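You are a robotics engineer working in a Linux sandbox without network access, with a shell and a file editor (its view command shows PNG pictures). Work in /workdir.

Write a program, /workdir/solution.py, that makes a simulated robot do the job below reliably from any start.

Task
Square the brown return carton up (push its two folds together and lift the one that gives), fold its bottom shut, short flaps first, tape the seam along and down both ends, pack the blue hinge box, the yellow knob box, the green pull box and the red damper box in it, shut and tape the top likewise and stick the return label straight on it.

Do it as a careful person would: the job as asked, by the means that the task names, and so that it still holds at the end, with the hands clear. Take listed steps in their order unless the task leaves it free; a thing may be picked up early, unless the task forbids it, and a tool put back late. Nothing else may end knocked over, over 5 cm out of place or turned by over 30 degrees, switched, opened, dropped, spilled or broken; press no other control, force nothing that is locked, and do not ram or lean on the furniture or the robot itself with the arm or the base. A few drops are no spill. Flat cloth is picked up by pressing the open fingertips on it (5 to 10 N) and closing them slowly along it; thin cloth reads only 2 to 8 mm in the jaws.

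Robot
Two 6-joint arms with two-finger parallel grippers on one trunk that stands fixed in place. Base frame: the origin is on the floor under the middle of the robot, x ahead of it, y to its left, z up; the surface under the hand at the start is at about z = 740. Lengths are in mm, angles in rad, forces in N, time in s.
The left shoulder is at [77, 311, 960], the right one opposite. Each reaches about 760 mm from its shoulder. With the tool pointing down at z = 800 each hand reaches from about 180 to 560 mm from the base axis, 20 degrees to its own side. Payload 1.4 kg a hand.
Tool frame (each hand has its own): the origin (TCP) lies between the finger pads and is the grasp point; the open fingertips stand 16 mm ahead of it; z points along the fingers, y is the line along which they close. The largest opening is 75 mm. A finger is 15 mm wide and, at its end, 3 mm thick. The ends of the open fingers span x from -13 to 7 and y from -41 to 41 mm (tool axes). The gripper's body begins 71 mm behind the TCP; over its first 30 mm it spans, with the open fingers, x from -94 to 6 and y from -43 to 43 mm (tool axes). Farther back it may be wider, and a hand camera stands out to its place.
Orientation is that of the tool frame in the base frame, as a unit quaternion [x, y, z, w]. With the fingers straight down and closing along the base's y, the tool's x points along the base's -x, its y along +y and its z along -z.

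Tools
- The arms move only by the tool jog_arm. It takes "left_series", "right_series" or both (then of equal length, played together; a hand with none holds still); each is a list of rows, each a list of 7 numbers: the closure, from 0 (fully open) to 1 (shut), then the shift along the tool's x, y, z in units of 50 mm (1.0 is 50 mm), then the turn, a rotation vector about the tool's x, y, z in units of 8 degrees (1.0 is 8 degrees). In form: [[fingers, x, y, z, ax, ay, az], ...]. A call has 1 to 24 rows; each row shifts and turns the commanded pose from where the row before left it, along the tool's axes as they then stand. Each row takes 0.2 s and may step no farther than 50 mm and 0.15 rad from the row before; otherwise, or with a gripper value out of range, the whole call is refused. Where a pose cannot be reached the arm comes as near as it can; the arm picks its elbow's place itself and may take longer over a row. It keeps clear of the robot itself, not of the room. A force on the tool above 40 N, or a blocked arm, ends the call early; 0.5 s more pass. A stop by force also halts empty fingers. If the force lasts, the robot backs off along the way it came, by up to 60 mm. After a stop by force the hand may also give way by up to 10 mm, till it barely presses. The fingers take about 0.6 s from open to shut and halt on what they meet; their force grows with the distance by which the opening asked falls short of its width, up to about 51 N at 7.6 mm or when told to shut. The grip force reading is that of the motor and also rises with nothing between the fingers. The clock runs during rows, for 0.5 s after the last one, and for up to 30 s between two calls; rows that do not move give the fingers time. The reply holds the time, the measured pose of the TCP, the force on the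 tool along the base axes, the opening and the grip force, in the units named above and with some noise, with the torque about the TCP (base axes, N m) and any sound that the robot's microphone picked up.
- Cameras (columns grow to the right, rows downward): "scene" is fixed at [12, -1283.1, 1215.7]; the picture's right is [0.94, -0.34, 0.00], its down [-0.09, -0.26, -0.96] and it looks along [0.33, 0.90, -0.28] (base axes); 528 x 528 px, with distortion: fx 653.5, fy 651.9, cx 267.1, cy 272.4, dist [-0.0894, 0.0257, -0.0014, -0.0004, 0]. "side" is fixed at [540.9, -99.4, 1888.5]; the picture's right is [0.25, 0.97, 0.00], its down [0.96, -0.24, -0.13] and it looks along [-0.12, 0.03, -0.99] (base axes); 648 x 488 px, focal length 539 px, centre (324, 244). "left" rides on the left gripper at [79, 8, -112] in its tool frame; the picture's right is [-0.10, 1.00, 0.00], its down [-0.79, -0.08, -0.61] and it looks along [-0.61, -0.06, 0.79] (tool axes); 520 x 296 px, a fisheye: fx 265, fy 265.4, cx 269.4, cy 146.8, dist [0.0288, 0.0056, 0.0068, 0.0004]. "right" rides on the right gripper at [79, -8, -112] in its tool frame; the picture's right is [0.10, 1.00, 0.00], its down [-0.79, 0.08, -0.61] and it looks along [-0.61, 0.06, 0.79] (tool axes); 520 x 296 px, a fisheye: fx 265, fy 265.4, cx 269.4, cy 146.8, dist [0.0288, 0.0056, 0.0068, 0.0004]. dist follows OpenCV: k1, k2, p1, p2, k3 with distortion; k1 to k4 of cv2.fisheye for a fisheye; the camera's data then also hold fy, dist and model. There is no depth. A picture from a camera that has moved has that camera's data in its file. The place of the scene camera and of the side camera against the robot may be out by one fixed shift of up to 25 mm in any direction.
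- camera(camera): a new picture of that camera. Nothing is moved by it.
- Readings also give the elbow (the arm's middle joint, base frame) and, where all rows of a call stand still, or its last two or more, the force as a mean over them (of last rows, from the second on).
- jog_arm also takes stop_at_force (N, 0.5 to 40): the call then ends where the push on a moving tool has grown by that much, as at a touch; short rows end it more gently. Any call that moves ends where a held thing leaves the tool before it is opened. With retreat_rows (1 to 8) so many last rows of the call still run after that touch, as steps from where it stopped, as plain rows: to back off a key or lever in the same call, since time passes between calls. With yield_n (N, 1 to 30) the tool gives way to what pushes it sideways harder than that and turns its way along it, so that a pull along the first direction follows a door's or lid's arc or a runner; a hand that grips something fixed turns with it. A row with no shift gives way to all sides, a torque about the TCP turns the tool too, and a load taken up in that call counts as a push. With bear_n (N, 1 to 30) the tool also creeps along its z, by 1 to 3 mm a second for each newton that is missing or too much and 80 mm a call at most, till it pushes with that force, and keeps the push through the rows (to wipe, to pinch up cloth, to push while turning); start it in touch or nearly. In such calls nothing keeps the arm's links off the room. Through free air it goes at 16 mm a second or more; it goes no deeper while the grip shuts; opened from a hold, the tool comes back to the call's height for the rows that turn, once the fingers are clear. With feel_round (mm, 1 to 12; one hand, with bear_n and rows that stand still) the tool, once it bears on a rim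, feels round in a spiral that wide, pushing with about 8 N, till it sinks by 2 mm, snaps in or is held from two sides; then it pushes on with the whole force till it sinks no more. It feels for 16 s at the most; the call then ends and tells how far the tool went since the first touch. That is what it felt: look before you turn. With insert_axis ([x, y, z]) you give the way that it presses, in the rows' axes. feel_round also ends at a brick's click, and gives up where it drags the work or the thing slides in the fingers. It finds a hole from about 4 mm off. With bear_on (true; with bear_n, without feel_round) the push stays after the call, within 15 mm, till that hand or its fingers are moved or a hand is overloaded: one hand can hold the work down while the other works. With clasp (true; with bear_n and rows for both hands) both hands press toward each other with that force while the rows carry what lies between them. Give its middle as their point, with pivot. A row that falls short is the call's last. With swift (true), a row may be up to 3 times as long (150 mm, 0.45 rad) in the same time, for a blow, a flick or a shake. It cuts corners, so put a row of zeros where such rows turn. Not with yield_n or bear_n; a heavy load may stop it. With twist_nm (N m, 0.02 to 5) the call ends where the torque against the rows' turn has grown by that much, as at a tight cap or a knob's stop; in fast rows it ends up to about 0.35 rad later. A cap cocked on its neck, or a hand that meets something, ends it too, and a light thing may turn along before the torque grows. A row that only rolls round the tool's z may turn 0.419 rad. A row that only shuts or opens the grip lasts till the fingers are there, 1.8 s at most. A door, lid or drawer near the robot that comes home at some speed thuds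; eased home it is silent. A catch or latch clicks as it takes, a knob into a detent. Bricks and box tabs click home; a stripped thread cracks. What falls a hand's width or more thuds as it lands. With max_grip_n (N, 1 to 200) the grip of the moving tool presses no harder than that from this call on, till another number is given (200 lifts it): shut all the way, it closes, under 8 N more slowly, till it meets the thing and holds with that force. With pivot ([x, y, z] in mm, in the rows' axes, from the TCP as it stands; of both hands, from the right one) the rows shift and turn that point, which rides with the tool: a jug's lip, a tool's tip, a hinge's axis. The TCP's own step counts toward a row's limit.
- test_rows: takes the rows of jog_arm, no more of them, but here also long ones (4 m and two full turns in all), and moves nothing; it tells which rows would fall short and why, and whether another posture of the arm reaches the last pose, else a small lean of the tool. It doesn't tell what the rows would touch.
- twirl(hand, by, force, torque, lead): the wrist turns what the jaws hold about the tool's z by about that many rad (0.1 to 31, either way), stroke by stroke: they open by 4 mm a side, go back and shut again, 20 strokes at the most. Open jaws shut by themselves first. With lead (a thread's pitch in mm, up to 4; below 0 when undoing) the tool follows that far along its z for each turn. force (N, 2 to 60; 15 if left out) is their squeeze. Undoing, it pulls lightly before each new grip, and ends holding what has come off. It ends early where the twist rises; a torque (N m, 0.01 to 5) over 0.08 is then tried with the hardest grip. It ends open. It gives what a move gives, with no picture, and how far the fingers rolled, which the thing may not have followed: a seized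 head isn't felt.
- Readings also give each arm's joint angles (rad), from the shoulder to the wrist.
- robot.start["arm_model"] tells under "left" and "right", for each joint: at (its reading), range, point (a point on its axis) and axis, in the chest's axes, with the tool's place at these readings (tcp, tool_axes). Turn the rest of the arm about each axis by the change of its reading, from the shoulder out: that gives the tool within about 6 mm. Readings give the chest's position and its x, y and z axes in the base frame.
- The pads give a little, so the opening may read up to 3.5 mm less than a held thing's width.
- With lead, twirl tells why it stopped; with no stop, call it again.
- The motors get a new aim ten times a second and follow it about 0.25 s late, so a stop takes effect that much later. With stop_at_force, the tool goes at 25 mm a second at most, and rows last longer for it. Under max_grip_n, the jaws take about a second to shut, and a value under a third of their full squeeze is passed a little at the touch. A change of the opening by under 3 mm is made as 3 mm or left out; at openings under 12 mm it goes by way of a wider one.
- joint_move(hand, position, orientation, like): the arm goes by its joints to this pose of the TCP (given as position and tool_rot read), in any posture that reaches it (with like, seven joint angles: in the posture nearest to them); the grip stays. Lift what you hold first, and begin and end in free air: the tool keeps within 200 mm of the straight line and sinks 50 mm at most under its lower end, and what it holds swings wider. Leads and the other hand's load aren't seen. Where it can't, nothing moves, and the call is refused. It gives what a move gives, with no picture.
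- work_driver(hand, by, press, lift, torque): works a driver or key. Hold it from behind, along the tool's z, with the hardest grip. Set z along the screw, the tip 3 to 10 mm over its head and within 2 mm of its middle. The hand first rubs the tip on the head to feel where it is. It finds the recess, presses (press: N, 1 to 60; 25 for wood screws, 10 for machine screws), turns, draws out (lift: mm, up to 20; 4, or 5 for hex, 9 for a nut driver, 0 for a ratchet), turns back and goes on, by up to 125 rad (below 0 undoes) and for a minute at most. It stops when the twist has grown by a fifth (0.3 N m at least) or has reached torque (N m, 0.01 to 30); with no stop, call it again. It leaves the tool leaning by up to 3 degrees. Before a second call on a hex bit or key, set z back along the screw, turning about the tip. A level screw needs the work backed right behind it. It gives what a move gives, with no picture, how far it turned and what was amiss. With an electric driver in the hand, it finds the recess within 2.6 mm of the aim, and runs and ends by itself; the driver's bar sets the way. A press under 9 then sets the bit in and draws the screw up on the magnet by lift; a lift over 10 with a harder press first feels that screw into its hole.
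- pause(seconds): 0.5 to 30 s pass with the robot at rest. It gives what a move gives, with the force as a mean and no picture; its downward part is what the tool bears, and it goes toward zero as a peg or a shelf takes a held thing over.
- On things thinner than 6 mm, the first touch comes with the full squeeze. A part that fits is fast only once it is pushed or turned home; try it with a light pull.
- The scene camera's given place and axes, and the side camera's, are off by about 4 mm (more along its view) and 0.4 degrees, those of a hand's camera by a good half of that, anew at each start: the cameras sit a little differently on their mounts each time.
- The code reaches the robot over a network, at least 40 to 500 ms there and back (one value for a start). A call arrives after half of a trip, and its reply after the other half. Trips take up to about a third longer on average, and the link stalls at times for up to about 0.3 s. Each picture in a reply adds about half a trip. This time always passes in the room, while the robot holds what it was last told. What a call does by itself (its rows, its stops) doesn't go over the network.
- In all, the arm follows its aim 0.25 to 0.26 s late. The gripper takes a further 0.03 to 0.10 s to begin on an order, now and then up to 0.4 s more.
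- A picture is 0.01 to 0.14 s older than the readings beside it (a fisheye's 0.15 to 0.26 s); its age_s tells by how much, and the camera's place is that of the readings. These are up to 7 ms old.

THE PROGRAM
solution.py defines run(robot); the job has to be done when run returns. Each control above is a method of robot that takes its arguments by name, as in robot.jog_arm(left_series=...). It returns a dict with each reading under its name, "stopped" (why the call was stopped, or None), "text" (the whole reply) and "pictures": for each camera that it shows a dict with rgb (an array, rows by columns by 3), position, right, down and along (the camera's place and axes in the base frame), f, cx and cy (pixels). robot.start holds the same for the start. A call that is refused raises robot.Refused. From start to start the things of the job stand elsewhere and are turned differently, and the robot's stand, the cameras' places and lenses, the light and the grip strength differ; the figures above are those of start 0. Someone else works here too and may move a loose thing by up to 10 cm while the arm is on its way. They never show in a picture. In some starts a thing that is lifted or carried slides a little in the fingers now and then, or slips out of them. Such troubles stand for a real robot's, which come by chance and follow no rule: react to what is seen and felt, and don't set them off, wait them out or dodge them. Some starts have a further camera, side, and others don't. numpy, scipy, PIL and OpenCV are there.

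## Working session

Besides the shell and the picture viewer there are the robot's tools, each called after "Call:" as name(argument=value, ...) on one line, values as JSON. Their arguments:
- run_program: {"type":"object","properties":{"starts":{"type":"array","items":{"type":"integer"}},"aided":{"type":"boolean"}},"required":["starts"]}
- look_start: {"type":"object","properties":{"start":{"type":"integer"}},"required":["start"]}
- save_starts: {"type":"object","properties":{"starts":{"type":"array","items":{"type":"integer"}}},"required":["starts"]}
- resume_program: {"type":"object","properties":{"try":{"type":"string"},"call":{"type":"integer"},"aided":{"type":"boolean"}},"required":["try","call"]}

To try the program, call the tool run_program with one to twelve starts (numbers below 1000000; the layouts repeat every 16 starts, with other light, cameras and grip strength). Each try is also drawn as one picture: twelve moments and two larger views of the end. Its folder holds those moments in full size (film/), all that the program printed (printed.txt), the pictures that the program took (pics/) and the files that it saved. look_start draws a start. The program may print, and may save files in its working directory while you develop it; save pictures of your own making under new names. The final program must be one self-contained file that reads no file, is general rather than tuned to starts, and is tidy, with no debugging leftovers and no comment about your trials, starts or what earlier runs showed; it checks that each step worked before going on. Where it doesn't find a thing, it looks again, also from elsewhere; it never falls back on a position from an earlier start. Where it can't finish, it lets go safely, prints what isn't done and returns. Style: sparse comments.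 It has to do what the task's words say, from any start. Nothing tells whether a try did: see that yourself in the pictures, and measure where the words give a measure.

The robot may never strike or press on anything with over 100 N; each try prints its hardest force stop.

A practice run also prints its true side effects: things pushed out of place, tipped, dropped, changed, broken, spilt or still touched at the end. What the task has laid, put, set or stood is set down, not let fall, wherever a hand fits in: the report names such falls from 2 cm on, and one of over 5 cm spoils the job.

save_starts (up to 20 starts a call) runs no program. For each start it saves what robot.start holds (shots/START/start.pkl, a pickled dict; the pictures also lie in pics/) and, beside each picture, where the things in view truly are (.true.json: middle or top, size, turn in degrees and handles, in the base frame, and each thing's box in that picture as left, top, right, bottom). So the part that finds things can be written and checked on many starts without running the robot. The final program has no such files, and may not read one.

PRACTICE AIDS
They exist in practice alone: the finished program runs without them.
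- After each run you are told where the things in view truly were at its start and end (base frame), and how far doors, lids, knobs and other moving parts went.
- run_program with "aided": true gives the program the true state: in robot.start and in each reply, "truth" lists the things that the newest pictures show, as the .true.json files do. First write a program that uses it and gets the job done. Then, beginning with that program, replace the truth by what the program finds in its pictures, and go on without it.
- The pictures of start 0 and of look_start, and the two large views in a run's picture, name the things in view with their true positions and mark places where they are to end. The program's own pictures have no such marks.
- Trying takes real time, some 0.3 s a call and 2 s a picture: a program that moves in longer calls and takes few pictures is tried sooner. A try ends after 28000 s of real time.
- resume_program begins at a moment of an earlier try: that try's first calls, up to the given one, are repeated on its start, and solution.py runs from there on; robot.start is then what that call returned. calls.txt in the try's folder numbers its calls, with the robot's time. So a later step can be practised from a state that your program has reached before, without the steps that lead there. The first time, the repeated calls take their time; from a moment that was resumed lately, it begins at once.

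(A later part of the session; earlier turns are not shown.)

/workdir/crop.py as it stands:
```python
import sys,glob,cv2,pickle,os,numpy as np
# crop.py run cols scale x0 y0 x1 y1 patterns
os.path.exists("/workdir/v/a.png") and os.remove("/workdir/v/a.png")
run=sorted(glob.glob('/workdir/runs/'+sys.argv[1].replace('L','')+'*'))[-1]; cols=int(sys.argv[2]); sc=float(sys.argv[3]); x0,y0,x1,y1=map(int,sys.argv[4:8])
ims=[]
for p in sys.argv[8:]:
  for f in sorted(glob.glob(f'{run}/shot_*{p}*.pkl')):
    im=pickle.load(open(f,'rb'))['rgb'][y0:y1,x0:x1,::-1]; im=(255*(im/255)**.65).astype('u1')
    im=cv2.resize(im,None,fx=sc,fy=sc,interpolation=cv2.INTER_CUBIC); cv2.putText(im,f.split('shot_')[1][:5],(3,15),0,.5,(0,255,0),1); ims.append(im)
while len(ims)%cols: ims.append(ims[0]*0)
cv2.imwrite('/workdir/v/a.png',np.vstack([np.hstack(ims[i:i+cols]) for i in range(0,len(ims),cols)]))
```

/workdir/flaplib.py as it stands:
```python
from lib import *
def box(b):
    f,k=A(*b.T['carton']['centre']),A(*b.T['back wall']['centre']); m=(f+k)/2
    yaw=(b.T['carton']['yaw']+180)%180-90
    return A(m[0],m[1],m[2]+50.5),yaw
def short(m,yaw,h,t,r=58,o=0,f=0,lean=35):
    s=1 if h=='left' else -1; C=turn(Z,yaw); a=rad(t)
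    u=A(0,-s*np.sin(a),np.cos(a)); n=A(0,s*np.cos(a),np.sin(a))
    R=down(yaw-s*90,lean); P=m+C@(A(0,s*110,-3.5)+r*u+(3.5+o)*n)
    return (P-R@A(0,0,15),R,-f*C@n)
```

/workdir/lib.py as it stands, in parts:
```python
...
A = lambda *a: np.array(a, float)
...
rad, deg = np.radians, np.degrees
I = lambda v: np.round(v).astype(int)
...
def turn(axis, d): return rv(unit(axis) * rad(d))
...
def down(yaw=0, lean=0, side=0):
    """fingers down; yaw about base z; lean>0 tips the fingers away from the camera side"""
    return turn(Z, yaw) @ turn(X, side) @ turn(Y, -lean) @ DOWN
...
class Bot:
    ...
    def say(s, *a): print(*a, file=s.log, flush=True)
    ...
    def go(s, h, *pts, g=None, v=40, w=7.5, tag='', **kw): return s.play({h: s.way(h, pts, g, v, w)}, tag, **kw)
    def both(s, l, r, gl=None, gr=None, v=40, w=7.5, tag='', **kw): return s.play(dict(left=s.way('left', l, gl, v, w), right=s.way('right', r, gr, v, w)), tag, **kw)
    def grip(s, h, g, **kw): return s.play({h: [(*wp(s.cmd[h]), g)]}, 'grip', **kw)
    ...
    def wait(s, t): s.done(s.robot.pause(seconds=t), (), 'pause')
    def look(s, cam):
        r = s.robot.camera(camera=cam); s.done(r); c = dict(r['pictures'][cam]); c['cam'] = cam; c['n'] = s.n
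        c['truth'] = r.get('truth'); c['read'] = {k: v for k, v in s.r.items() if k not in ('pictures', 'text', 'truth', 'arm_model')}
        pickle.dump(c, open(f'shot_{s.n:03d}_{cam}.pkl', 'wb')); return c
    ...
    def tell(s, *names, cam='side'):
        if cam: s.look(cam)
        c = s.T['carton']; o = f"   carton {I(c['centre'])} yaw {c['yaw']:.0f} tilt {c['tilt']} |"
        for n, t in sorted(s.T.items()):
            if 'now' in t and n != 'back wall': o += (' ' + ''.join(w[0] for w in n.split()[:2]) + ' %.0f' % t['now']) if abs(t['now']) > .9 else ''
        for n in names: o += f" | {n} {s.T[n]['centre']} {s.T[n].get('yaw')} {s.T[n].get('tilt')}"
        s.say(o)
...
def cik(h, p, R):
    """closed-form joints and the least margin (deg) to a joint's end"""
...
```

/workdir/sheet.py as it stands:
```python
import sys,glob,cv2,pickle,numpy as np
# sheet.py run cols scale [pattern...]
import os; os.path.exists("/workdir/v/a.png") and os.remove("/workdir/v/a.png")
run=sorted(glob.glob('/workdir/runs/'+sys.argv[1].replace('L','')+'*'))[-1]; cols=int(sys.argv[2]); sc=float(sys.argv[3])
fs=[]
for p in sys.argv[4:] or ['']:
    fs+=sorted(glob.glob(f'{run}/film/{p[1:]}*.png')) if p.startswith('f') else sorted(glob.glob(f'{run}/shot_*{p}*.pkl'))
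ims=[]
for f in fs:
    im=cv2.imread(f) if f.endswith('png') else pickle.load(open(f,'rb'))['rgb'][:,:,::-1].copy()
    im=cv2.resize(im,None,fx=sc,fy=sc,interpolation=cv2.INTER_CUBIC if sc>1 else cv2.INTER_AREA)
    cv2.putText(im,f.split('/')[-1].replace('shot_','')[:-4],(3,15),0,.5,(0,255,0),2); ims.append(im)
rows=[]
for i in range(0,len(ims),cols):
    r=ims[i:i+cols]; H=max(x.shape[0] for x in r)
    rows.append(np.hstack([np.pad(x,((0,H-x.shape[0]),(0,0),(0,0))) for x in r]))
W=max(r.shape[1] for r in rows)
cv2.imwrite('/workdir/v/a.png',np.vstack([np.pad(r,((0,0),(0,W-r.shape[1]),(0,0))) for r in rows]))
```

Call:
resume_program(try="040_start12", call=68, aided=true)

```text
start 12: the program ran to its end; ended at 198 s after 33 calls; force stops 0; side effects: none; picture: runs/041_start12/film.png
truly, at the start (base frame, mm): brown return carton middle [430.0, 133.0, 742.0], turned -94.0 degrees; blue hinge box middle [457.0, 318.0, 759.0], turned 5.0 degrees; brown return carton inside top [386.0, 137.0, 818.0], turned -94.0 degrees; yellow knob box middle [555.0, 435.0, 759.0], turned 135.0 degrees; green pull box middle [685.0, 58.0, 755.0], turned -119.0 degrees; red damper box middle [673.0, 280.0, 754.0], turned -76.0 degrees; return label middle [547.0, -405.0, 815.0], turned -90.0 degrees; brown return carton back bottom flap middle [330.0, -9.0, 751.0], turned to 0.0 degrees (shut 90.0, open 0.0); brown return carton back wall middle [418.0, -16.0, 751.0], turned to 178.0 degrees (shut 90.0, open 0.0); brown return carton left bottom flap middle [348.0, 175.0, 748.0], turned to 0.0 degrees (shut 90.0, open 0.0); brown return carton left wall middle [433.0, 168.0, 748.0], turned to 2.0 degrees (shut 90.0, open 0.0); brown return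 carton front bottom flap middle [341.0, 140.0, 742.0], turned to 0.0 degrees (shut 90.0, open 0.0); brown return carton back top flap middle [507.0, -23.0, 751.0], turned to 0.0 degrees (shut 90.0, open 0.0); brown return carton left top flap middle [517.0, 162.0, 748.0], turned to 0.0 degrees (shut 90.0, open 0.0); brown return carton front top flap middle [519.0, 126.0, 742.0], turned to 0.0 degrees (shut 90.0, open 0.0); red tape gun middle [545.0, -205.0, 769.0], turned 24.0 degrees
truly, at the end (base frame, mm): brown return carton middle [338.0, -15.0, 866.0], turned -89.0 degrees; blue hinge box middle [458.0, 318.0, 759.0], turned 4.0 degrees; brown return carton inside top [415.0, -14.0, 911.0], turned -89.0 degrees; yellow knob box middle [555.0, 435.0, 759.0], turned 135.0 degrees; green pull box middle [685.0, 58.0, 755.0], turned -119.0 degrees; red damper box middle [673.0, 280.0, 754.0], turned -76.0 degrees; return label middle [547.0, -405.0, 815.0], turned -90.0 degrees; brown return carton left bottom flap middle [413.0, 59.0, 921.0], turned to 78.4 degrees (shut 90.0, open 0.0); brown return carton right bottom flap middle [416.0, -90.0, 921.0], turned to 77.7 degrees (shut 90.0, open 0.0); brown return carton left wall middle [414.0, 97.0, 866.0], turned to 89.3 degrees (shut 90.0, open 0.0); brown return carton front bottom flap middle [338.0, -15.0, 955.0], turned to -0.0 degrees (shut 90.0, open 0.0); brown return carton back bottom flap middle [491.0, -15.0, 955.0], turned to 0.7 degrees (shut 90.0, open 0.0); brown return carton right wall middle [416.0, -127.0, 866.0], turned to 89.3 degrees (shut 90.0, open 0.0); brown return carton back wall middle [491.0, -15.0, 866.0], turned to 90.7 degrees (shut 90.0, open 0.0); brown return carton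 left top flap middle [414.0, 97.0, 782.0], turned to 0.0 degrees (shut 90.0, open 0.0); brown return carton right top flap middle [416.0, -127.0, 782.0], turned to -0.0 degrees (shut 90.0, open 0.0)
truly, parts that move: brown return carton back bottom flap turns from 90 (shut) to 0 (open) degrees: 0 at the start, -8.9 to 0.7 on the way, 0.7 at the end; brown return carton back wall turns from 90 (shut) to 0 (open) degrees: 178 at the start, 87.5 to 178 on the way, 90.7 at the end; brown return carton left bottom flap turns from 90 (shut) to 0 (open) degrees: 0 at the start, 0 to 130 on the way, 78.4 at the end; brown return carton left wall turns from 90 (shut) to 0 (open) degrees: 2 at the start, 2 to 92.5 on the way, 89.3 at the end; brown return carton front bottom flap turns from 90 (shut) to 0 (open) degrees: 0 at the start, 0 to 0 on the way, -0 at the end; brown return carton back top flap turns from 90 (shut) to 0 (open) degrees: 0 at the start, 0 to 0.2 on the way, 0.2 at the end; brown return carton left top flap turns from 90 (shut) to 0 (open) degrees: 0 at the start, 0 to 0 on the way, 0 at the end; brown return carton front top flap turns from 90 (shut) to 0 (open) degrees: 0 at the start, 0 to 0 on the way, 0 at the end
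```

```bash
cd /workdir && ./ll; python3 crop.py L 3 1.3 200 60 528 400 '*scene*'
```

```text
 carton [327 -18 866] yaw -90 tilt 90 | lb 1 lw 90 rb 1 rw 90
[404. -17.5 916.5] 0.0
70 l [403 145 982] lag [-1 1 -1] [0 0 0] F [-3 1 -1] o 0 
70 r [405 -182 983] lag [1 -2 -1] [0 0 0] F [1 0 0] o 0 
71 l [403 114 982] lag [-1 1 -1] [0 0 0] F [-3 2 -1] o 0 
71 r [404 -149 985] lag [0 -1 2] [0 0 0] F [-2 0 -1] o 0 
 carton [327 -18 866] yaw -90 tilt 90 | lb 1 lw 90 rb 1 rw 90
73 l [404 97 979] lag [0 13 -2] [2 0 1] F [-1 4 0] o 0 
73 r [405 -133 980] lag [1 -14 -1] [-3 0 -1] F [-2 -4 0] o 0 
 carton [327 -16 866] yaw -90 tilt 90 | lb 11 lw 90 rb 12 rw 90
75 l [406 79 971] lag [2 16 2] [2 -1 2] F [0 4 1] o 0 
75 r [407 -115 971] lag [3 -17 2] [-3 -1 -2] F [-2 -5 4] o 0 
 carton [327 -16 866] yaw -90 tilt 90 | lb 30 lw 90 rb 31 rw 90
77 l [407 52 938] lag [3 8 9] [1 -1 1] F [1 2 4] o 0 
77 r [408 -88 938] lag [4 -10 9] [-2 -1 -1] F [0 -2 4] o 0 
 carton [329 -16 866] yaw -90 tilt 90 | lb 75 lw 90 rb 74 rw 90
80 l [404 83 977] lag [0 1 -5] [0 1 0] F [-1 0 -2] o 0 
80 r [405 -118 978] lag [1 -1 -3] [0 1 0] F [1 1 -1] o 0 
 carton [326 -15 866] yaw -89 tilt 90 | lb 39 lw 89 rb 38 rw 89
 carton [326 -15 866] yaw -89 tilt 90 | lb 39 lw 89 rb 38 rw 89
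84 l [411 41 912] lag [7 -8 12] [-2 -2 -1] F [0 -2 4] o 0 
84 r [411 -78 911] lag [7 6 12] [2 -2 1] F [1 1 4] o 0 
 carton [328 -15 866] yaw -89 tilt 90 | lb 102 lw 89 rb 103 rw 89
86 l [407 54 892] lag [3 -4 6] [-1 -1 0] F [0 -2 3] o 0 
86 r [407 -90 892] lag [3 2 5] [1 -1 0] F [1 1 2] o 0 
 carton [328 -15 866] yaw -89 tilt 90 | lb 125 lw 89 rb 124 rw 89
89 l [403 64 967] lag [-1 0 -4] [0 0 0] F [1 -2 0] o 0 
89 r [405 -100 968] lag [1 -1 -3] [0 1 0] F [0 1 -1] o 0 
 carton [327 -15 866] yaw -89 tilt 90 | lb 68 lw 89 rb 67 rw 89
 carton [327 -15 866] yaw -89 tilt 90 | lb 68 lw 89 rb 67 rw 89
93 l [406 55 890] lag [2 -2 3] [-1 -1 0] F [0 -2 2] o 0 
93 r [406 -91 890] lag [2 2 4] [1 -1 0] F [0 2 3] o 0 
 carton [327 -15 866] yaw -89 tilt 90 | lb 128 lw 89 rb 127 rw 89
 carton [327 -15 866] yaw -89 tilt 90 | lb 130 lw 89 rb 129 rw 89
97 l [403 65 966] lag [-1 1 -5] [0 0 0] F [0 0 0] o 0 
97 r [404 -100 969] lag [0 -1 -2] [0 0 0] F [0 0 0] o 0 
 carton [327 -15 866] yaw -89 tilt 90 | lb 78 lw 89 rb 78 rw 89
 carton [327 -15 866] yaw -89 tilt 90 | lb 78 lw 89 rb 78 rw 89
```

View /workdir/v/a.png

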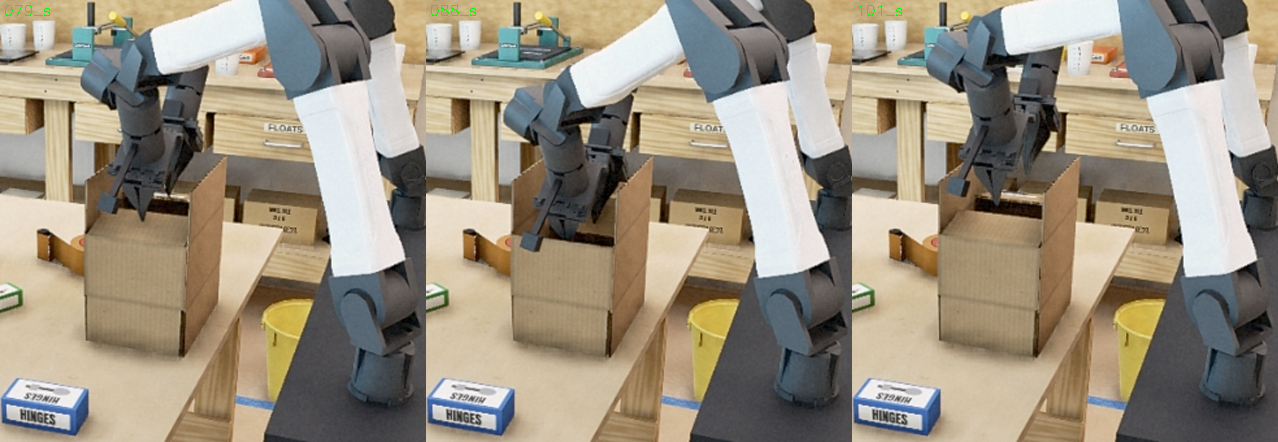

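```bash
cd /workdir; ls runs/02[6-9]*/shot* runs/03[01]*/shot* | sed 's/runs.//' | tr '\n' ' '; python3 sheet.py 028 3 1 '*' 
```

```text
026_start12/shot_032_side.pkl 026_start12/shot_034_right.pkl 026_start12/shot_037_right.pkl 026_start12/shot_039_right.pkl 026_start12/shot_041_right.pkl 026_start12/shot_043_right.pkl 026_start12/shot_045_right.pkl 026_start12/shot_047_right.pkl 026_start12/shot_050_right.pkl 026_start12/shot_052_right.pkl 026_start12/shot_054_right.pkl 026_start12/shot_056_right.pkl 026_start12/shot_058_right.pkl 026_start12/shot_060_right.pkl 026_start12/shot_063_right.pkl 026_start12/shot_065_right.pkl 027_start12/shot_003_side.pkl 027_start12/shot_005_right.pkl 027_start12/shot_007_right.pkl 027_start12/shot_010_side.pkl 027_start12/shot_013_side.pkl 027_start12/shot_014_right.pkl 027_start12/shot_016_side.pkl 027_start12/shot_017_scene.pkl 028_start12/shot_003_side.pkl 028_start12/shot_009_side.pkl 028_start12/shot_012_side.pkl 028_start12/shot_013_left.pkl 028_start12/shot_015_side.pkl 028_start12/shot_016_left.pkl 028_start12/shot_018_side.pkl 028_start12/shot_019_left.pkl 028_start12/shot_021_side.pkl 028_start12/shot_022_left.pkl 028_start12/shot_024_side.pkl 028_start12/shot_025_left.pkl 028_start12/shot_026_scene.pkl 029_start12/shot_011_side.pkl 029_start12/shot_012_left.pkl 029_start12/shot_014_side.pkl 029_start12/shot_015_left.pkl 029_start12/shot_017_side.pkl 029_start12/shot_018_left.pkl 029_start12/shot_020_side.pkl 029_start12/shot_021_left.pkl 029_start12/shot_023_side.pkl 029_start12/shot_024_left.pkl 029_start12/shot_025_scene.pkl 030_start12/shot_013_side.pkl 030_start12/shot_014_left.pkl 030_start12/shot_016_side.pkl 030_start12/shot_017_left.pkl 030_start12/shot_019_side.pkl 030_start12/shot_020_left.pkl 030_start12/shot_024_side.pkl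 030_start12/shot_025_left.pkl 030_start12/shot_027_side.pkl 030_start12/shot_028_left.pkl 030_start12/shot_030_side.pkl 030_start12/shot_031_left.pkl 031_start12/shot_012_side.pkl 031_start12/shot_013_left.pkl 031_start12/shot_017_side.pkl 031_start12/shot_018_left.pkl 031_start12/shot_020_side.pkl 031_start12/shot_021_left.pkl 031_start12/shot_023_side.pkl 031_start12/shot_024_left.pkl 031_start12/shot_026_side.pkl 031_start12/shot_027_left.pkl 
```

View /workdir/v/a.png

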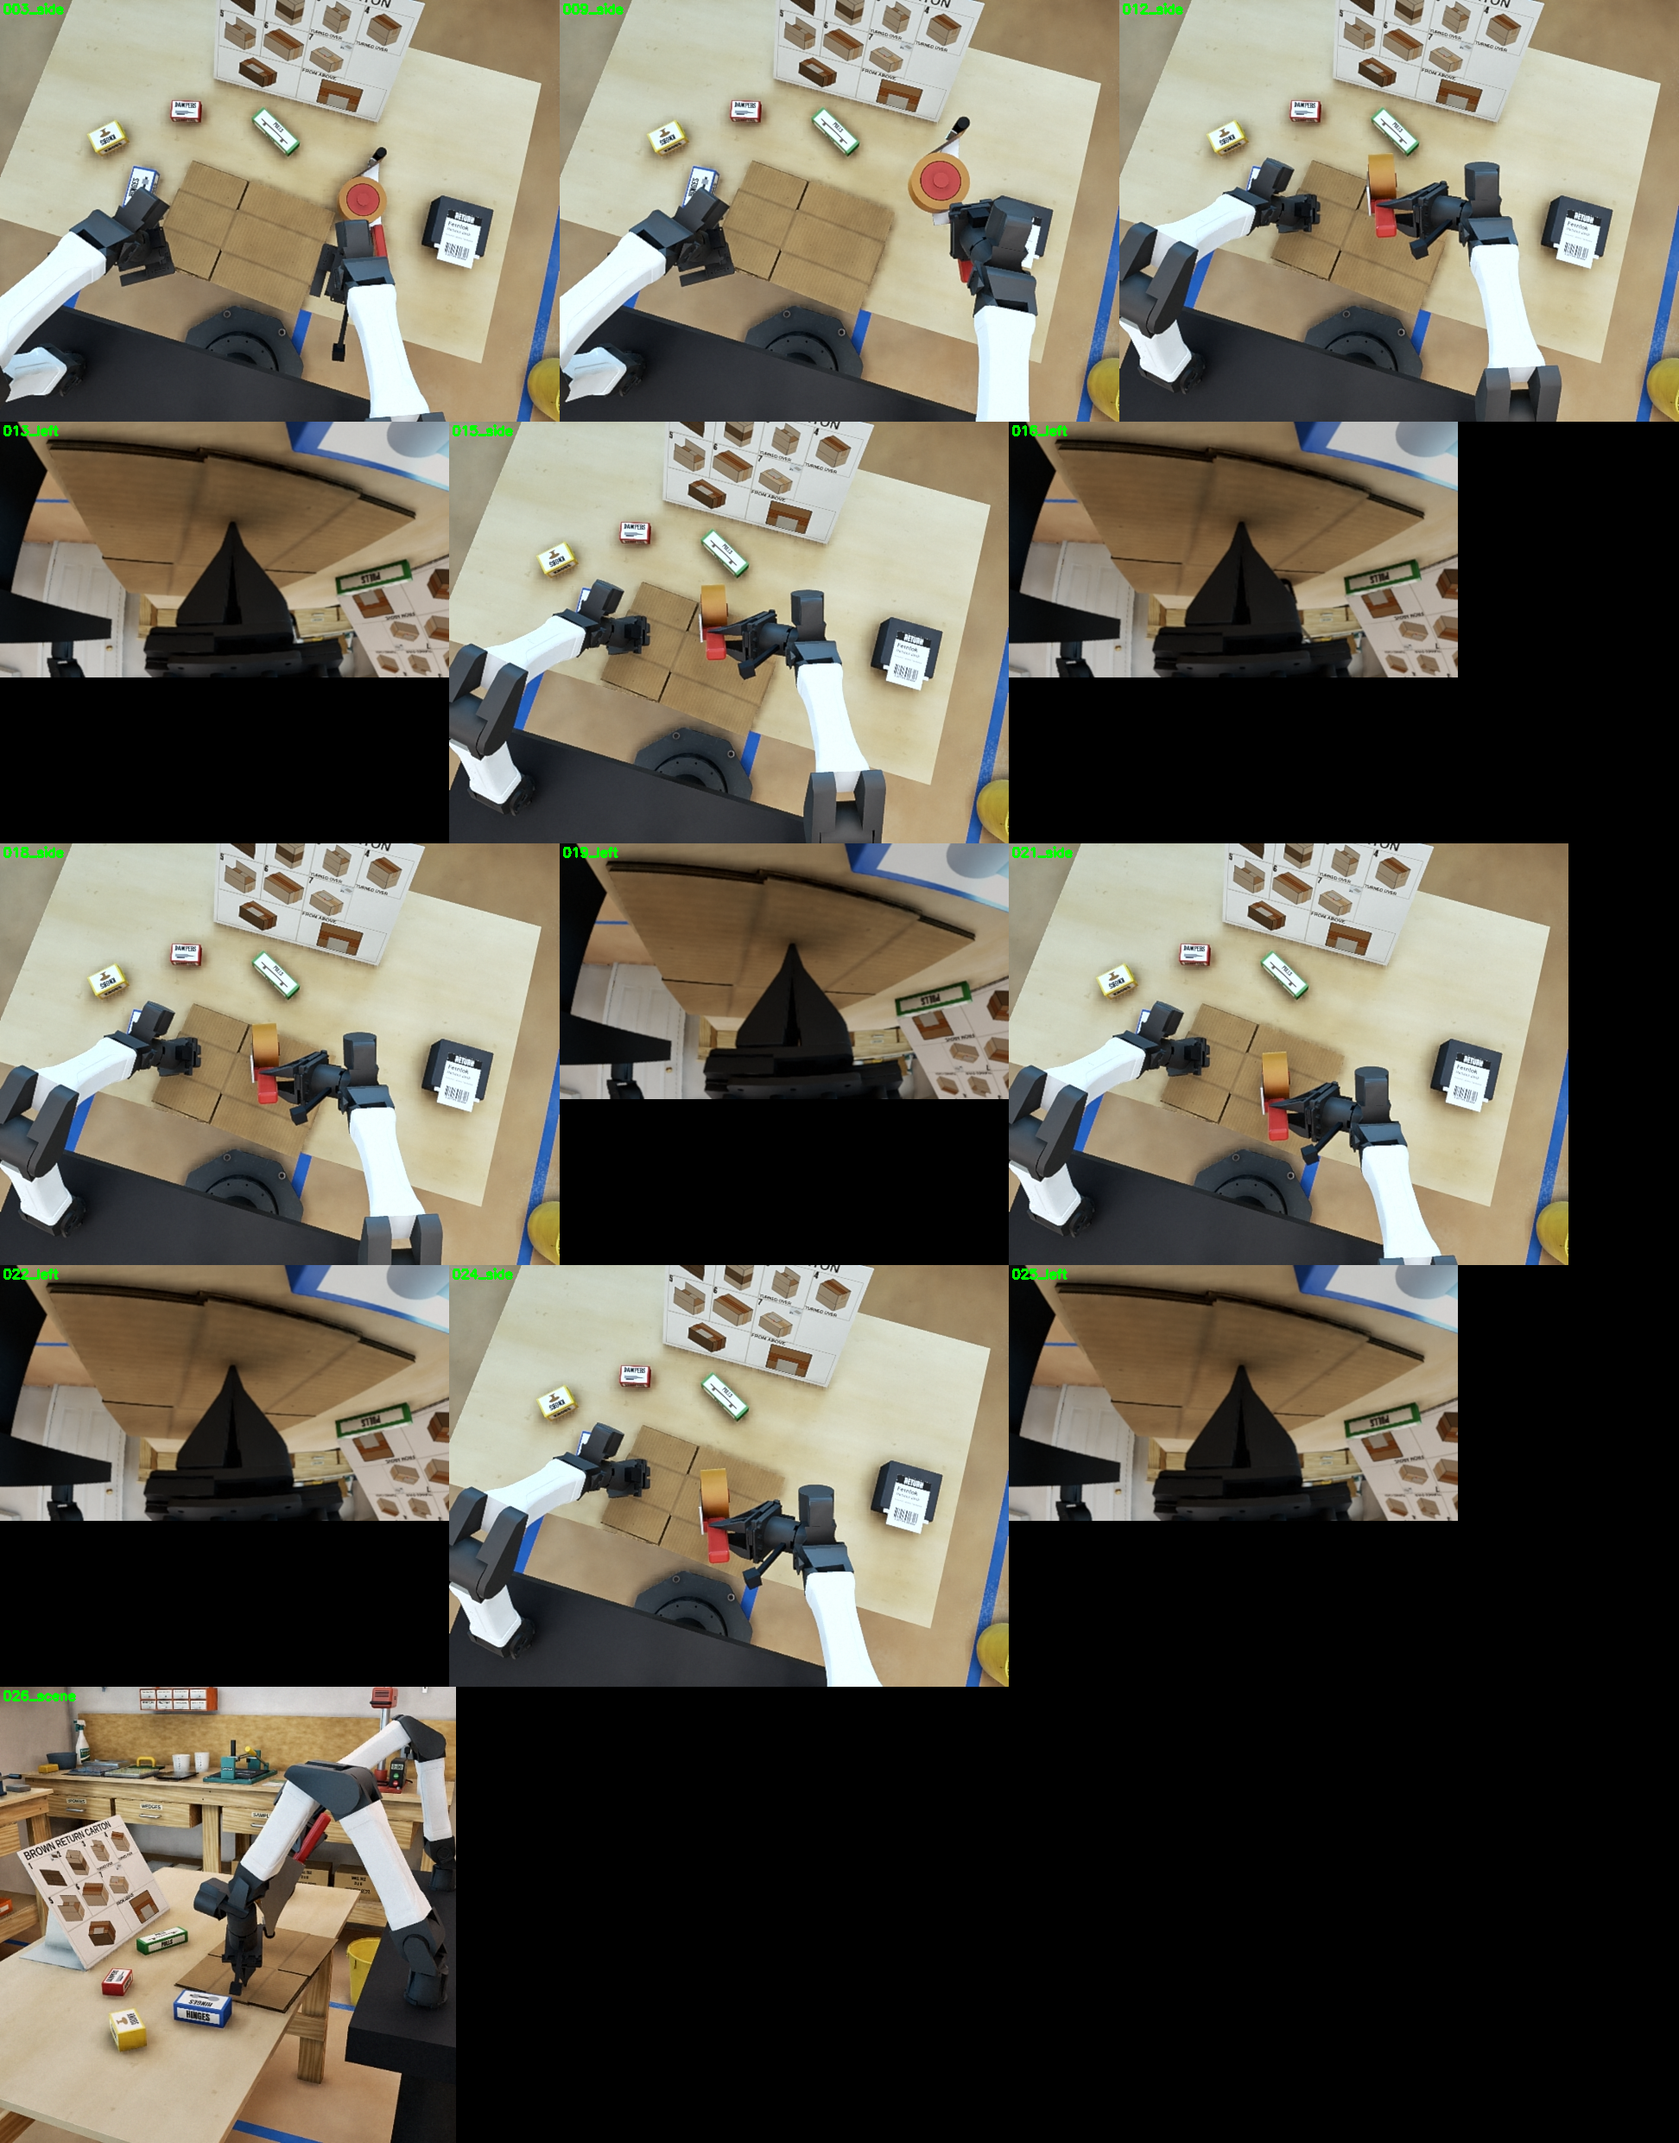

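```bash
cd /workdir && python3 crop.py 026 3 1.1 60 0 480 296 '047_right' '050_right' '052_right' '054_right' '056_right' '058_right' '060_right' '063_right' '065_right'
```

```text
(no output)
```

View /workdir/v/a.png

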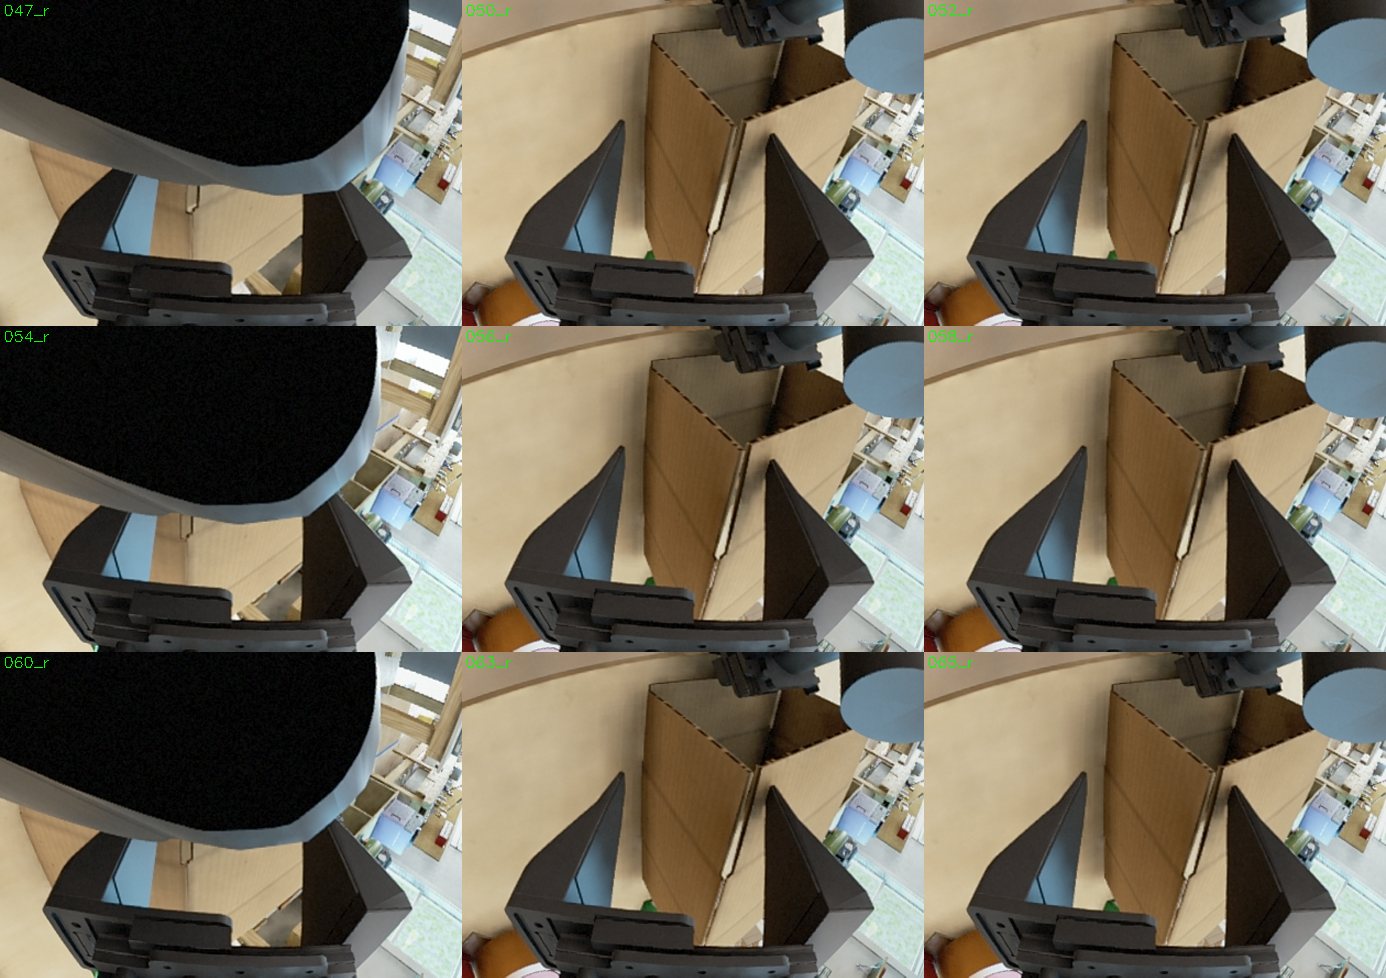

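```bash
cd /workdir && cat >> flaplib.py <<'E'
def long(m,yaw,h,t,r=58,o=0,f=0,lean=45,y=0):
    s=1 if h=='left' else -1; C=turn(Z,yaw); a=rad(t)
    u=A(-s*np.sin(a),0,np.cos(a)); n=A(s*np.cos(a),0,np.sin(a))
    R=down(yaw-s*90,lean); P=m+C@(A(s*75,s*y,0)+r*u+(3.5+o+4*np.cos(a))*n)
    return (P-R@A(0,0,15),R,-f*C@n)
E
cat > gunlib.py <<'E'
from lib import *
ROLL=A(141,-50,0)
class Gun:
    def __init__(s,gx=-78,lam=15,rev=0): s.p=A(gx,-17,-7); s.R=down(180*rev,lam); s.load=(5.2,s.R.T@(A(-6,-10,0)-s.p))
    def lying(s,c,yaw): G=turn(Z,yaw); return (c+G@s.p,G@s.R)
    def at(s,P,az,al,F=(0,0,0)):
        """roller centre at P; nose points to azimuth az, al degrees down"""
        G=turn(Z,az)@turn(Y,al)@turn(X,90); r=G@(ROLL-s.p); F=A(*F)
        return (P-r,G@s.R,np.r_[F,np.cross(r,F)/1000])
    def roller(s,p,R): G=R@s.R.T; return p+G@(ROLL-s.p)
E
cat > solution.py <<'E'
import sys; sys.path.insert(0,'/workdir')
from flaplib import *
from gunlib import *
def run(robot):
    b=Bot(robot,('041_start12',97),cal=12); b.tell()
    m,yaw=box(b); b.say(m,yaw)
    S=lambda h,T,**k:[long(m,yaw,h,t,y=5+t*.3,**k) for t in T]
    up=lambda w,d:(w[0]+A(*d),w[1])
    l,r=S('left',[0],o=15)[0],S('right',[0],o=15)[0]
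    b.both([b.cmd['left'][0]+A(0,40,55),up(l,(0,40,55)),l],[b.cmd['right'][0]+A(0,-40,55),up(r,(0,-40,55)),r])
    def sweep(T,**k): b.both(S('left',T,**k),S('right',T,**k),v=12); b.tell()
    sweep([0],o=2); sweep([0,10,20],f=5); sweep([30,45],f=5); sweep([60,75,90],f=6); b.look('scene')
    sweep([90],f=9); b.wait(10); b.tell()
    sweep([70,50,30],o=8); b.wait(5); b.tell(); b.look('scene')
    g=Gun(-66,10); t=b.T['red tape gun']; c=A(*t['centre']); p,R=g.lying(c,t['yaw'])
    b.both([b.cmd['left'][0]+A(0,120,30),(A(330,330,980),down(-20,20))],[b.cmd['right'][0]+A(0,-120,30),(p+120*Z,R)],gr=.2)
    b.go('right',(p,R),v=20); b.grip('right',1); b.kin['right'].load=g.load
    b.go('right',(p+100*Z,R),v=15); b.tell('red tape gun')
    p1=A(370,-290,p[2]); R1=down(-80,10)
    b.go('right',(p1+100*Z,R1),(p1+15*Z,R1),v=25); b.go('right',(p1-2*Z,R1),v=4); b.kin['right'].load=None; b.go('right',(p1,R1)); b.grip('right',.2); b.tell('red tape gun')
    b.go('right',(p1+110*Z,R1))
    g=Gun(-56,0,1); t=b.T['red tape gun']; c=A(*t['centre']); p,R=g.lying(c,t['yaw'])
    b.go('right',(p+110*Z,down(10,5)),(p+110*Z,R)); b.go('right',(p,R),v=15); b.tell('red tape gun'); b.grip('right',1); b.kin['right'].load=g.load
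    b.go('right',(p+120*Z,R),v=15); b.tell('red tape gun'); b.look('scene')
E
python3 - <<'E'
import sys; sys.path.insert(0,'/workdir')
from flaplib import *
from gunlib import *
for h in ('left','right'):
  for t in (0,45,90):
    p,R,_=long(A(404,-17,917),0,h,t); q,m=cik(h,p,R); print(h,t,I(deg(q)),round(m))
for lam in (-20,0,20):
  g=Gun(-56,lam,1)
  for y,z,al in((-142,865,85),(-142,932,85),(-130,932,60),(0,932,60),(108,932,45),(108,865,45),(108,865,25),(-142,865,110)):
    p,R,_=g.at(A(404,y,z),-90,al); q,m=cik('right',p,R); print(lam,y,z,al,I(p),I(deg(q)),round(m))
E
```

```text
left 0 [-27  44  49  63 129  54] 12
left 45 [-30  31  72  50 128  51] 33
left 90 [-31  27  88  38 127  49] 50
right 0 [ 35   3 107  40  55 -45] 48
right 45 [ 31  12  99  42  53 -49] 46
right 90 [ 30  18 101  35  52 -51] 50
-20 -142 865 85 [ 411 -158 1064] [ 36 -18 126   7 125   9] 49
-20 -142 932 85 [ 411 -158 1131] [ 36 -17 110  22 125   9] 53
-20 -130 932 60 [ 411  -60 1119] [ 54   6  93  27 149   0] 29
-20 0 932 60 [ 411   70 1119] [ 63  38  44  56 156  14] 9
-20 108 932 45 [ 411  224 1095] [ 71  65  14  82 165  23] -65
-20 108 865 45 [ 411  224 1028] [ 71  71  14  76 165  23] -52
-20 108 865 25 [411 273 978] [ 72  79  14  92 172  28] -88
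-20 -142 865 110 [ 411 -240 1039] [  7 -29 141  -3  90  21] 34
0 -142 865 85 [ 411 -158 1064] [ 38 -20 147 -37 128  -5] 28
0 -142 932 85 [ 411 -158 1131] [ 38 -25 134 -20 128  -5] 41
0 -130 932 60 [ 411  -60 1119] [ 55  -4 123 -29 145 -30] 33
0 0 932 60 [ 411   70 1119] [ 65  20  95 -25 155 -30] 23
0 108 932 45 [ 411  224 1095] [ 72  71  14   5 162 -45] -1
0 108 865 45 [ 411  224 1028] [ 72  65  42 -17 162 -45] 8
0 108 865 25 [411 273 978] [ 73  86  14 -10 163 -65] -15
0 -142 865 110 [ 411 -240 1039] [ 14 -30 159 -39 104  20] 16
20 -142 865 85 [ 411 -158 1064] [ 38  -1 160 -93 124 -19] -5
20 -142 932 85 [ 411 -158 1131] [ 38 -17 151 -68 124 -19] 20
20 -130 932 60 [ 411  -60 1119] [ 52   0 139 -72 130 -46] 16
20 0 932 60 [ 411   70 1119] [ 64  23 112 -73 140 -53] 15
20 108 932 45 [ 411  224 1095] [ 71  53  65 -53 144 -67] 25
20 108 865 45 [ 411  224 1028] [ 71  60  69 -63 144 -67] 25
20 108 865 25 [411 273 978] [ 72  75  47 -45 143 -78] 11
20 -142 865 110 [ 411 -240 1039] [ 20  -2 170 -98 115  12] -10
```

Call:
resume_program(try="041_start12", call=97, aided=true)

```text
start 12: the program ran to its end; ended at 258 s after 39 calls; force stops 0; side effects: none; picture: runs/042_start12/film.png
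truly, at the start (base frame, mm): brown return carton middle [430.0, 133.0, 742.0], turned -94.0 degrees; blue hinge box middle [457.0, 318.0, 759.0], turned 5.0 degrees; brown return carton inside top [386.0, 137.0, 818.0], turned -94.0 degrees; yellow knob box middle [555.0, 435.0, 759.0], turned 135.0 degrees; green pull box middle [685.0, 58.0, 755.0], turned -119.0 degrees; red damper box middle [673.0, 280.0, 754.0], turned -76.0 degrees; return label middle [547.0, -405.0, 815.0], turned -90.0 degrees; brown return carton back bottom flap middle [330.0, -9.0, 751.0], turned to 0.0 degrees (shut 90.0, open 0.0); brown return carton back wall middle [418.0, -16.0, 751.0], turned to 178.0 degrees (shut 90.0, open 0.0); brown return carton left bottom flap middle [348.0, 175.0, 748.0], turned to 0.0 degrees (shut 90.0, open 0.0); brown return carton left wall middle [433.0, 168.0, 748.0], turned to 2.0 degrees (shut 90.0, open 0.0); brown return carton front bottom flap middle [341.0, 140.0, 742.0], turned to 0.0 degrees (shut 90.0, open 0.0); brown return carton back top flap middle [507.0, -23.0, 751.0], turned to 0.0 degrees (shut 90.0, open 0.0); brown return carton left top flap middle [517.0, 162.0, 748.0], turned to 0.0 degrees (shut 90.0, open 0.0); brown return carton front top flap middle [519.0, 126.0, 742.0], turned to 0.0 degrees (shut 90.0, open 0.0); red tape gun middle [545.0, -205.0, 769.0], turned 24.0 degrees
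truly, at the end (base frame, mm): brown return carton middle [380.0, -74.0, 866.0], turned -36.0 degrees; blue hinge box middle [458.0, 318.0, 759.0], turned 4.0 degrees; brown return carton inside top [426.0, -12.0, 911.0], turned -36.0 degrees; yellow knob box middle [555.0, 435.0, 759.0], turned 135.0 degrees; green pull box middle [685.0, 58.0, 755.0], turned -119.0 degrees; red damper box middle [673.0, 280.0, 754.0], turned -76.0 degrees; return label middle [547.0, -405.0, 815.0], turned -90.0 degrees; red tape gun middle [436.0, -375.0, 786.0], turned -84.0 degrees; label feeder middle [573.0, -405.0, 777.0], turned -90.0 degrees; brown return carton front bottom flap middle [381.0, -73.0, 955.0], turned to 2.6 degrees (shut 90.0, open 0.0); brown return carton right wall middle [515.0, -78.0, 866.0], turned to 90.5 degrees (shut 90.0, open 0.0); brown return carton right bottom flap middle [485.0, -56.0, 921.0], turned to 77.6 degrees (shut 90.0, open 0.0); brown return carton front top flap middle [381.0, -74.0, 778.0], turned to 0.7 degrees (shut 90.0, open 0.0); brown return carton right top flap middle [515.0, -78.0, 782.0], turned to -0.0 degrees (shut 90.0, open 0.0); brown return carton left wall middle [335.0, 55.0, 866.0], turned to 90.5 degrees (shut 90.0, open 0.0); brown return carton left bottom flap middle [365.0, 33.0, 921.0], turned to 78.2 degrees (shut 90.0, open 0.0)
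truly, parts that move: brown return carton back bottom flap turns from 90 (shut) to 0 (open) degrees: 0 at the start, 0 to 14.6 on the way, 11.5 at the end; brown return carton back wall turns from 90 (shut) to 0 (open) degrees: 178 at the start, 89.5 to 178 on the way, 89.5 at the end; brown return carton left bottom flap turns from 90 (shut) to 0 (open) degrees: 0 at the start, 0 to 130 on the way, 78.2 at the end; brown return carton left wall turns from 90 (shut) to 0 (open) degrees: 2 at the start, 2 to 90.5 on the way, 90.5 at the end; brown return carton front bottom flap turns from 90 (shut) to 0 (open) degrees: 0 at the start, 0 to 14.9 on the way, 2.6 at the end; brown return carton back top flap turns from 90 (shut) to 0 (open) degrees: 0 at the start, -0.2 to 11.4 on the way, -0.2 at the end; brown return carton left top flap turns from 90 (shut) to 0 (open) degrees: 0 at the start, 0 to 0 on the way, 0 at the end; brown return carton front top flap turns from 90 (shut) to 0 (open) degrees: 0 at the start, -10.2 to 4 on the way, 0.7 at the end
```

```bash
cd /workdir && ./ll; python3 crop.py L 3 1.3 200 60 528 400 '*scene*'
```

```text
 carton [327 -15 866] yaw -89 tilt 90 | lb 78 lw 89 rb 78 rw 89
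[403.5 -15. 916.5] 1.0
 UNREACHABLE left [500.7 42.3 1040.1] 9.2 [37. 95. 25. 154. 86. -104.]
99 l [500 2 976] lag [-1 -1 -9] [0 1 0] F [5 -1 2] o 0 
99 r [308 -33 988] lag [2 -1 3] [0 0 0] F [-1 -1 0] o 0 
100 l [489 3 979] lag [1 1 -6] [0 0 0] F [2 0 1] o 0 
100 r [320 -34 985] lag [0 -2 0] [0 0 0] F [-2 0 -2] o 0 
 carton [325 -15 866] yaw -89 tilt 90 | bt 1 lb 78 lw 89 rb 78 rw 89
102 l [465 11 977] lag [0 4 -7] [1 1 0] F [8 0 2] o 0 
102 r [340 -40 984] lag [-2 -3 0] [0 1 0] F [-7 -1 0] o 0 
 carton [326 -22 866] yaw -83 tilt 90 | bb 14 fb 12 lb 78 lw 90 rb 78 rw 90
104 l [464 14 977] lag [23 -1 4] [-1 -5 1] F [9 0 6] o 0 
104 r [344 -41 982] lag [-21 4 10] [2 4 1] F [-11 -1 7] o 0 
 carton [326 -22 866] yaw -82 tilt 90 | bb 14 fb 14 lb 78 lw 90 rb 78 rw 90
106 l [479 16 975] lag [59 -12 45] [-5 -17 1] F [9 -3 10] o 0 
106 r [358 -39 976] lag [-29 19 45] [8 5 3] F [-9 -2 21] o 0 
 carton [340 -20 866] yaw -82 tilt 90 | bb 14 bt 11 fb 15 ft -10 lb 79 lw 90 rb 79 rw 90
109 l [497 13 990] lag [0 0 0] [0 0 0] F [0 1 2] o 0 stopped in row 2 (left hand): the arm was blocked (hand on something outside); the commanded pose is now the measured one 
109 r [347 -33 984] lag [0 0 0] [0 0 0] F [-2 -1 4] o 0 stopped in row 2 (left hand): the arm was blocked (hand on something outside); the commanded pose is now the measured one 
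 ['stops so far: 1', 'stopped in row 2 (left hand): the arm was blocked (hand on something outside); the commanded pose is now the measured one']
 carton [347 -16 866] yaw -81 tilt 90 | bb 3 bt 2 fb 4 lb 79 lw 88 rb 78 rw 88
 ['stops so far: 1']
 carton [347 -16 866] yaw -81 tilt 90 | bb 5 bt 2 fb 5 lb 79 lw 88 rb 78 rw 88
113 l [467 20 982] lag [5 9 -3] [2 0 1] F [-1 2 0] o 0 
113 r [338 -48 968] lag [-7 -8 -17] [-4 2 0] F [0 0 2] o 0 
 ['stops so far: 1']
 carton [331 -27 866] yaw -75 tilt 90 | bb 12 fb 8 ft 4 lb 78 lw 90 rb 78 rw 90
 ['stops so far: 1']
 carton [331 -27 866] yaw -75 tilt 90 | bb 12 fb 8 ft 4 lb 78 lw 90 rb 78 rw 90
118 l [313 334 993] lag [-17 4 13] [2 6 0] F [2 1 1] o 0 
118 r [492 -262 889] lag [11 -14 7] [-3 -3 -1] F [-3 -1 -1] o 60 
 ['stops so far: 1']
119 r [499 -267 770] lag [18 -19 8] [-3 -3 -2] F [-2 0 2] o 60 
 ['stops so far: 1']
120 grip r [497 -264 771] lag [16 -17 9] [-2 -2 -1] F [0 0 3] o 22 
 ['stops so far: 1']
121 r [491 -265 864] lag [10 -18 2] [-3 -2 -1] F [0 0 -6] o 22 
 ['stops so far: 1']
 carton [369 -74 866] yaw -36 tilt 90 | bb 12 fb 3 lb 78 lw 90 rb 78 rw 90 | red tape gun [535.0, -226.0, 860.0] 22.0 4
123 r [400 -309 810] lag [30 -19 33] [-5 -7 -2] F [-10 6 15] o 22 
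 ['stops so far: 1']
124 r [399 -309 804] lag [29 -19 44] [-6 -6 -2] F [-15 8 25] o 22 
 ['stops so far: 1']
125 r [400 -309 803] lag [30 -19 41] [-6 -7 -2] F [-15 7 25] o 22 
 ['stops so far: 1']
126 grip r [385 -310 769] lag [15 -20 7] [-4 -2 -2] F [0 1 0] o 60 
 ['stops so far: 1']
 carton [369 -74 866] yaw -36 tilt 90 | bb 12 fb 3 lb 78 lw 90 rb 78 rw 90 | red tape gun [417.0, -367.0, 787.0] -84.0 45
128 r [379 -306 872] lag [9 -16 0] [-4 -2 -2] F [0 -1 -2] o 60 
 ['stops so far: 1']
 ['stops so far: 1']
130 r [400 -324 892] lag [7 -10 2] [-3 -2 -1] F [0 0 0] o 60 
 ['stops so far: 1']
131 r [407 -327 789] lag [14 -14 9] [-3 -2 -1] F [-2 1 3] o 60 
 ['stops so far: 1']
 carton [369 -74 866] yaw -36 tilt 90 | bb 12 fb 3 lb 78 lw 90 rb 78 rw 90 | red tape gun [416.0, -367.0, 787.0] -83.0 45
133 grip r [404 -330 784] lag [11 -17 4] [-4 -2 -1] F [0 1 0] o 0 
 ['stops so far: 1']
134 r [408 -331 917] lag [16 -17 17] [-6 -5 0] F [0 0 -2] o 0 
 ['stops so far: 1']
 carton [369 -74 866] yaw -36 tilt 90 | bb 12 fb 3 lb 78 lw 90 rb 78 rw 90 | red tape gun [425.0, -375.0, 786.0] -84.0 90
```

View /workdir/v/a.png

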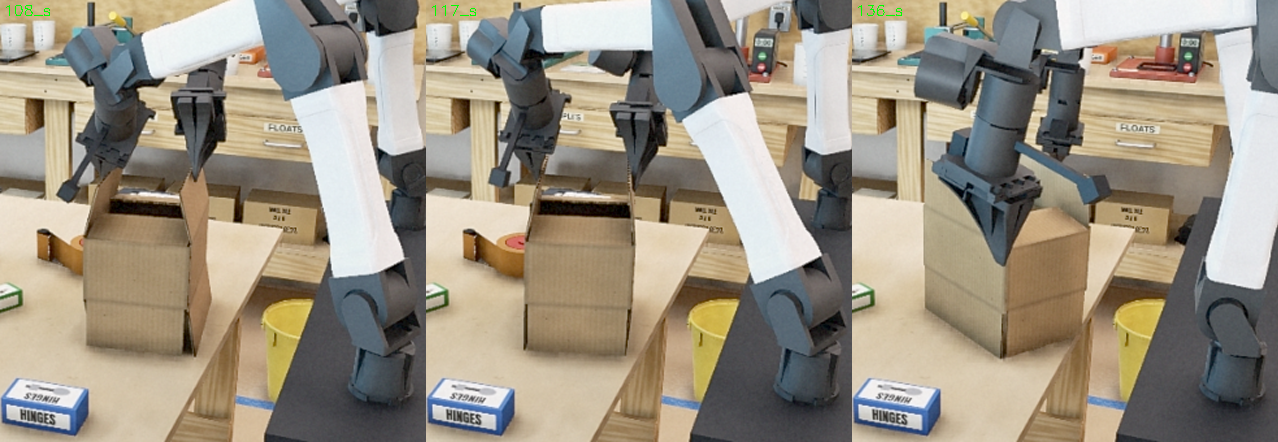

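```bash
cd /workdir && cp solution.py exp_long.py && cat > solution.py <<'E'
import sys; sys.path.insert(0,'/workdir')
from flaplib import *
def run(robot):
    b=Bot(robot,('041_start12',97),cal=12); b.tell()
    m,yaw=box(b); b.say(m,yaw)
    S=lambda h,T,**k:[short(m,yaw,h,t,**k) for t in T]
    def sweep(T,**k): b.both(S('left',T,**k),S('right',T,**k),v=12); b.tell()
    sweep([70,90,105,120,135],f=3); sweep([140],f=6); 
    sweep([110,90,70,60],o=8)
    for t in (30,60):
        sweep([70,90,105,120,135],f=3); sweep([140],f=6); 
        for i in range(t//30): b.wait(30)
        sweep([110,90,70,60],o=8)
    b.wait(30); b.tell()
E
```

```text
(no output)
```

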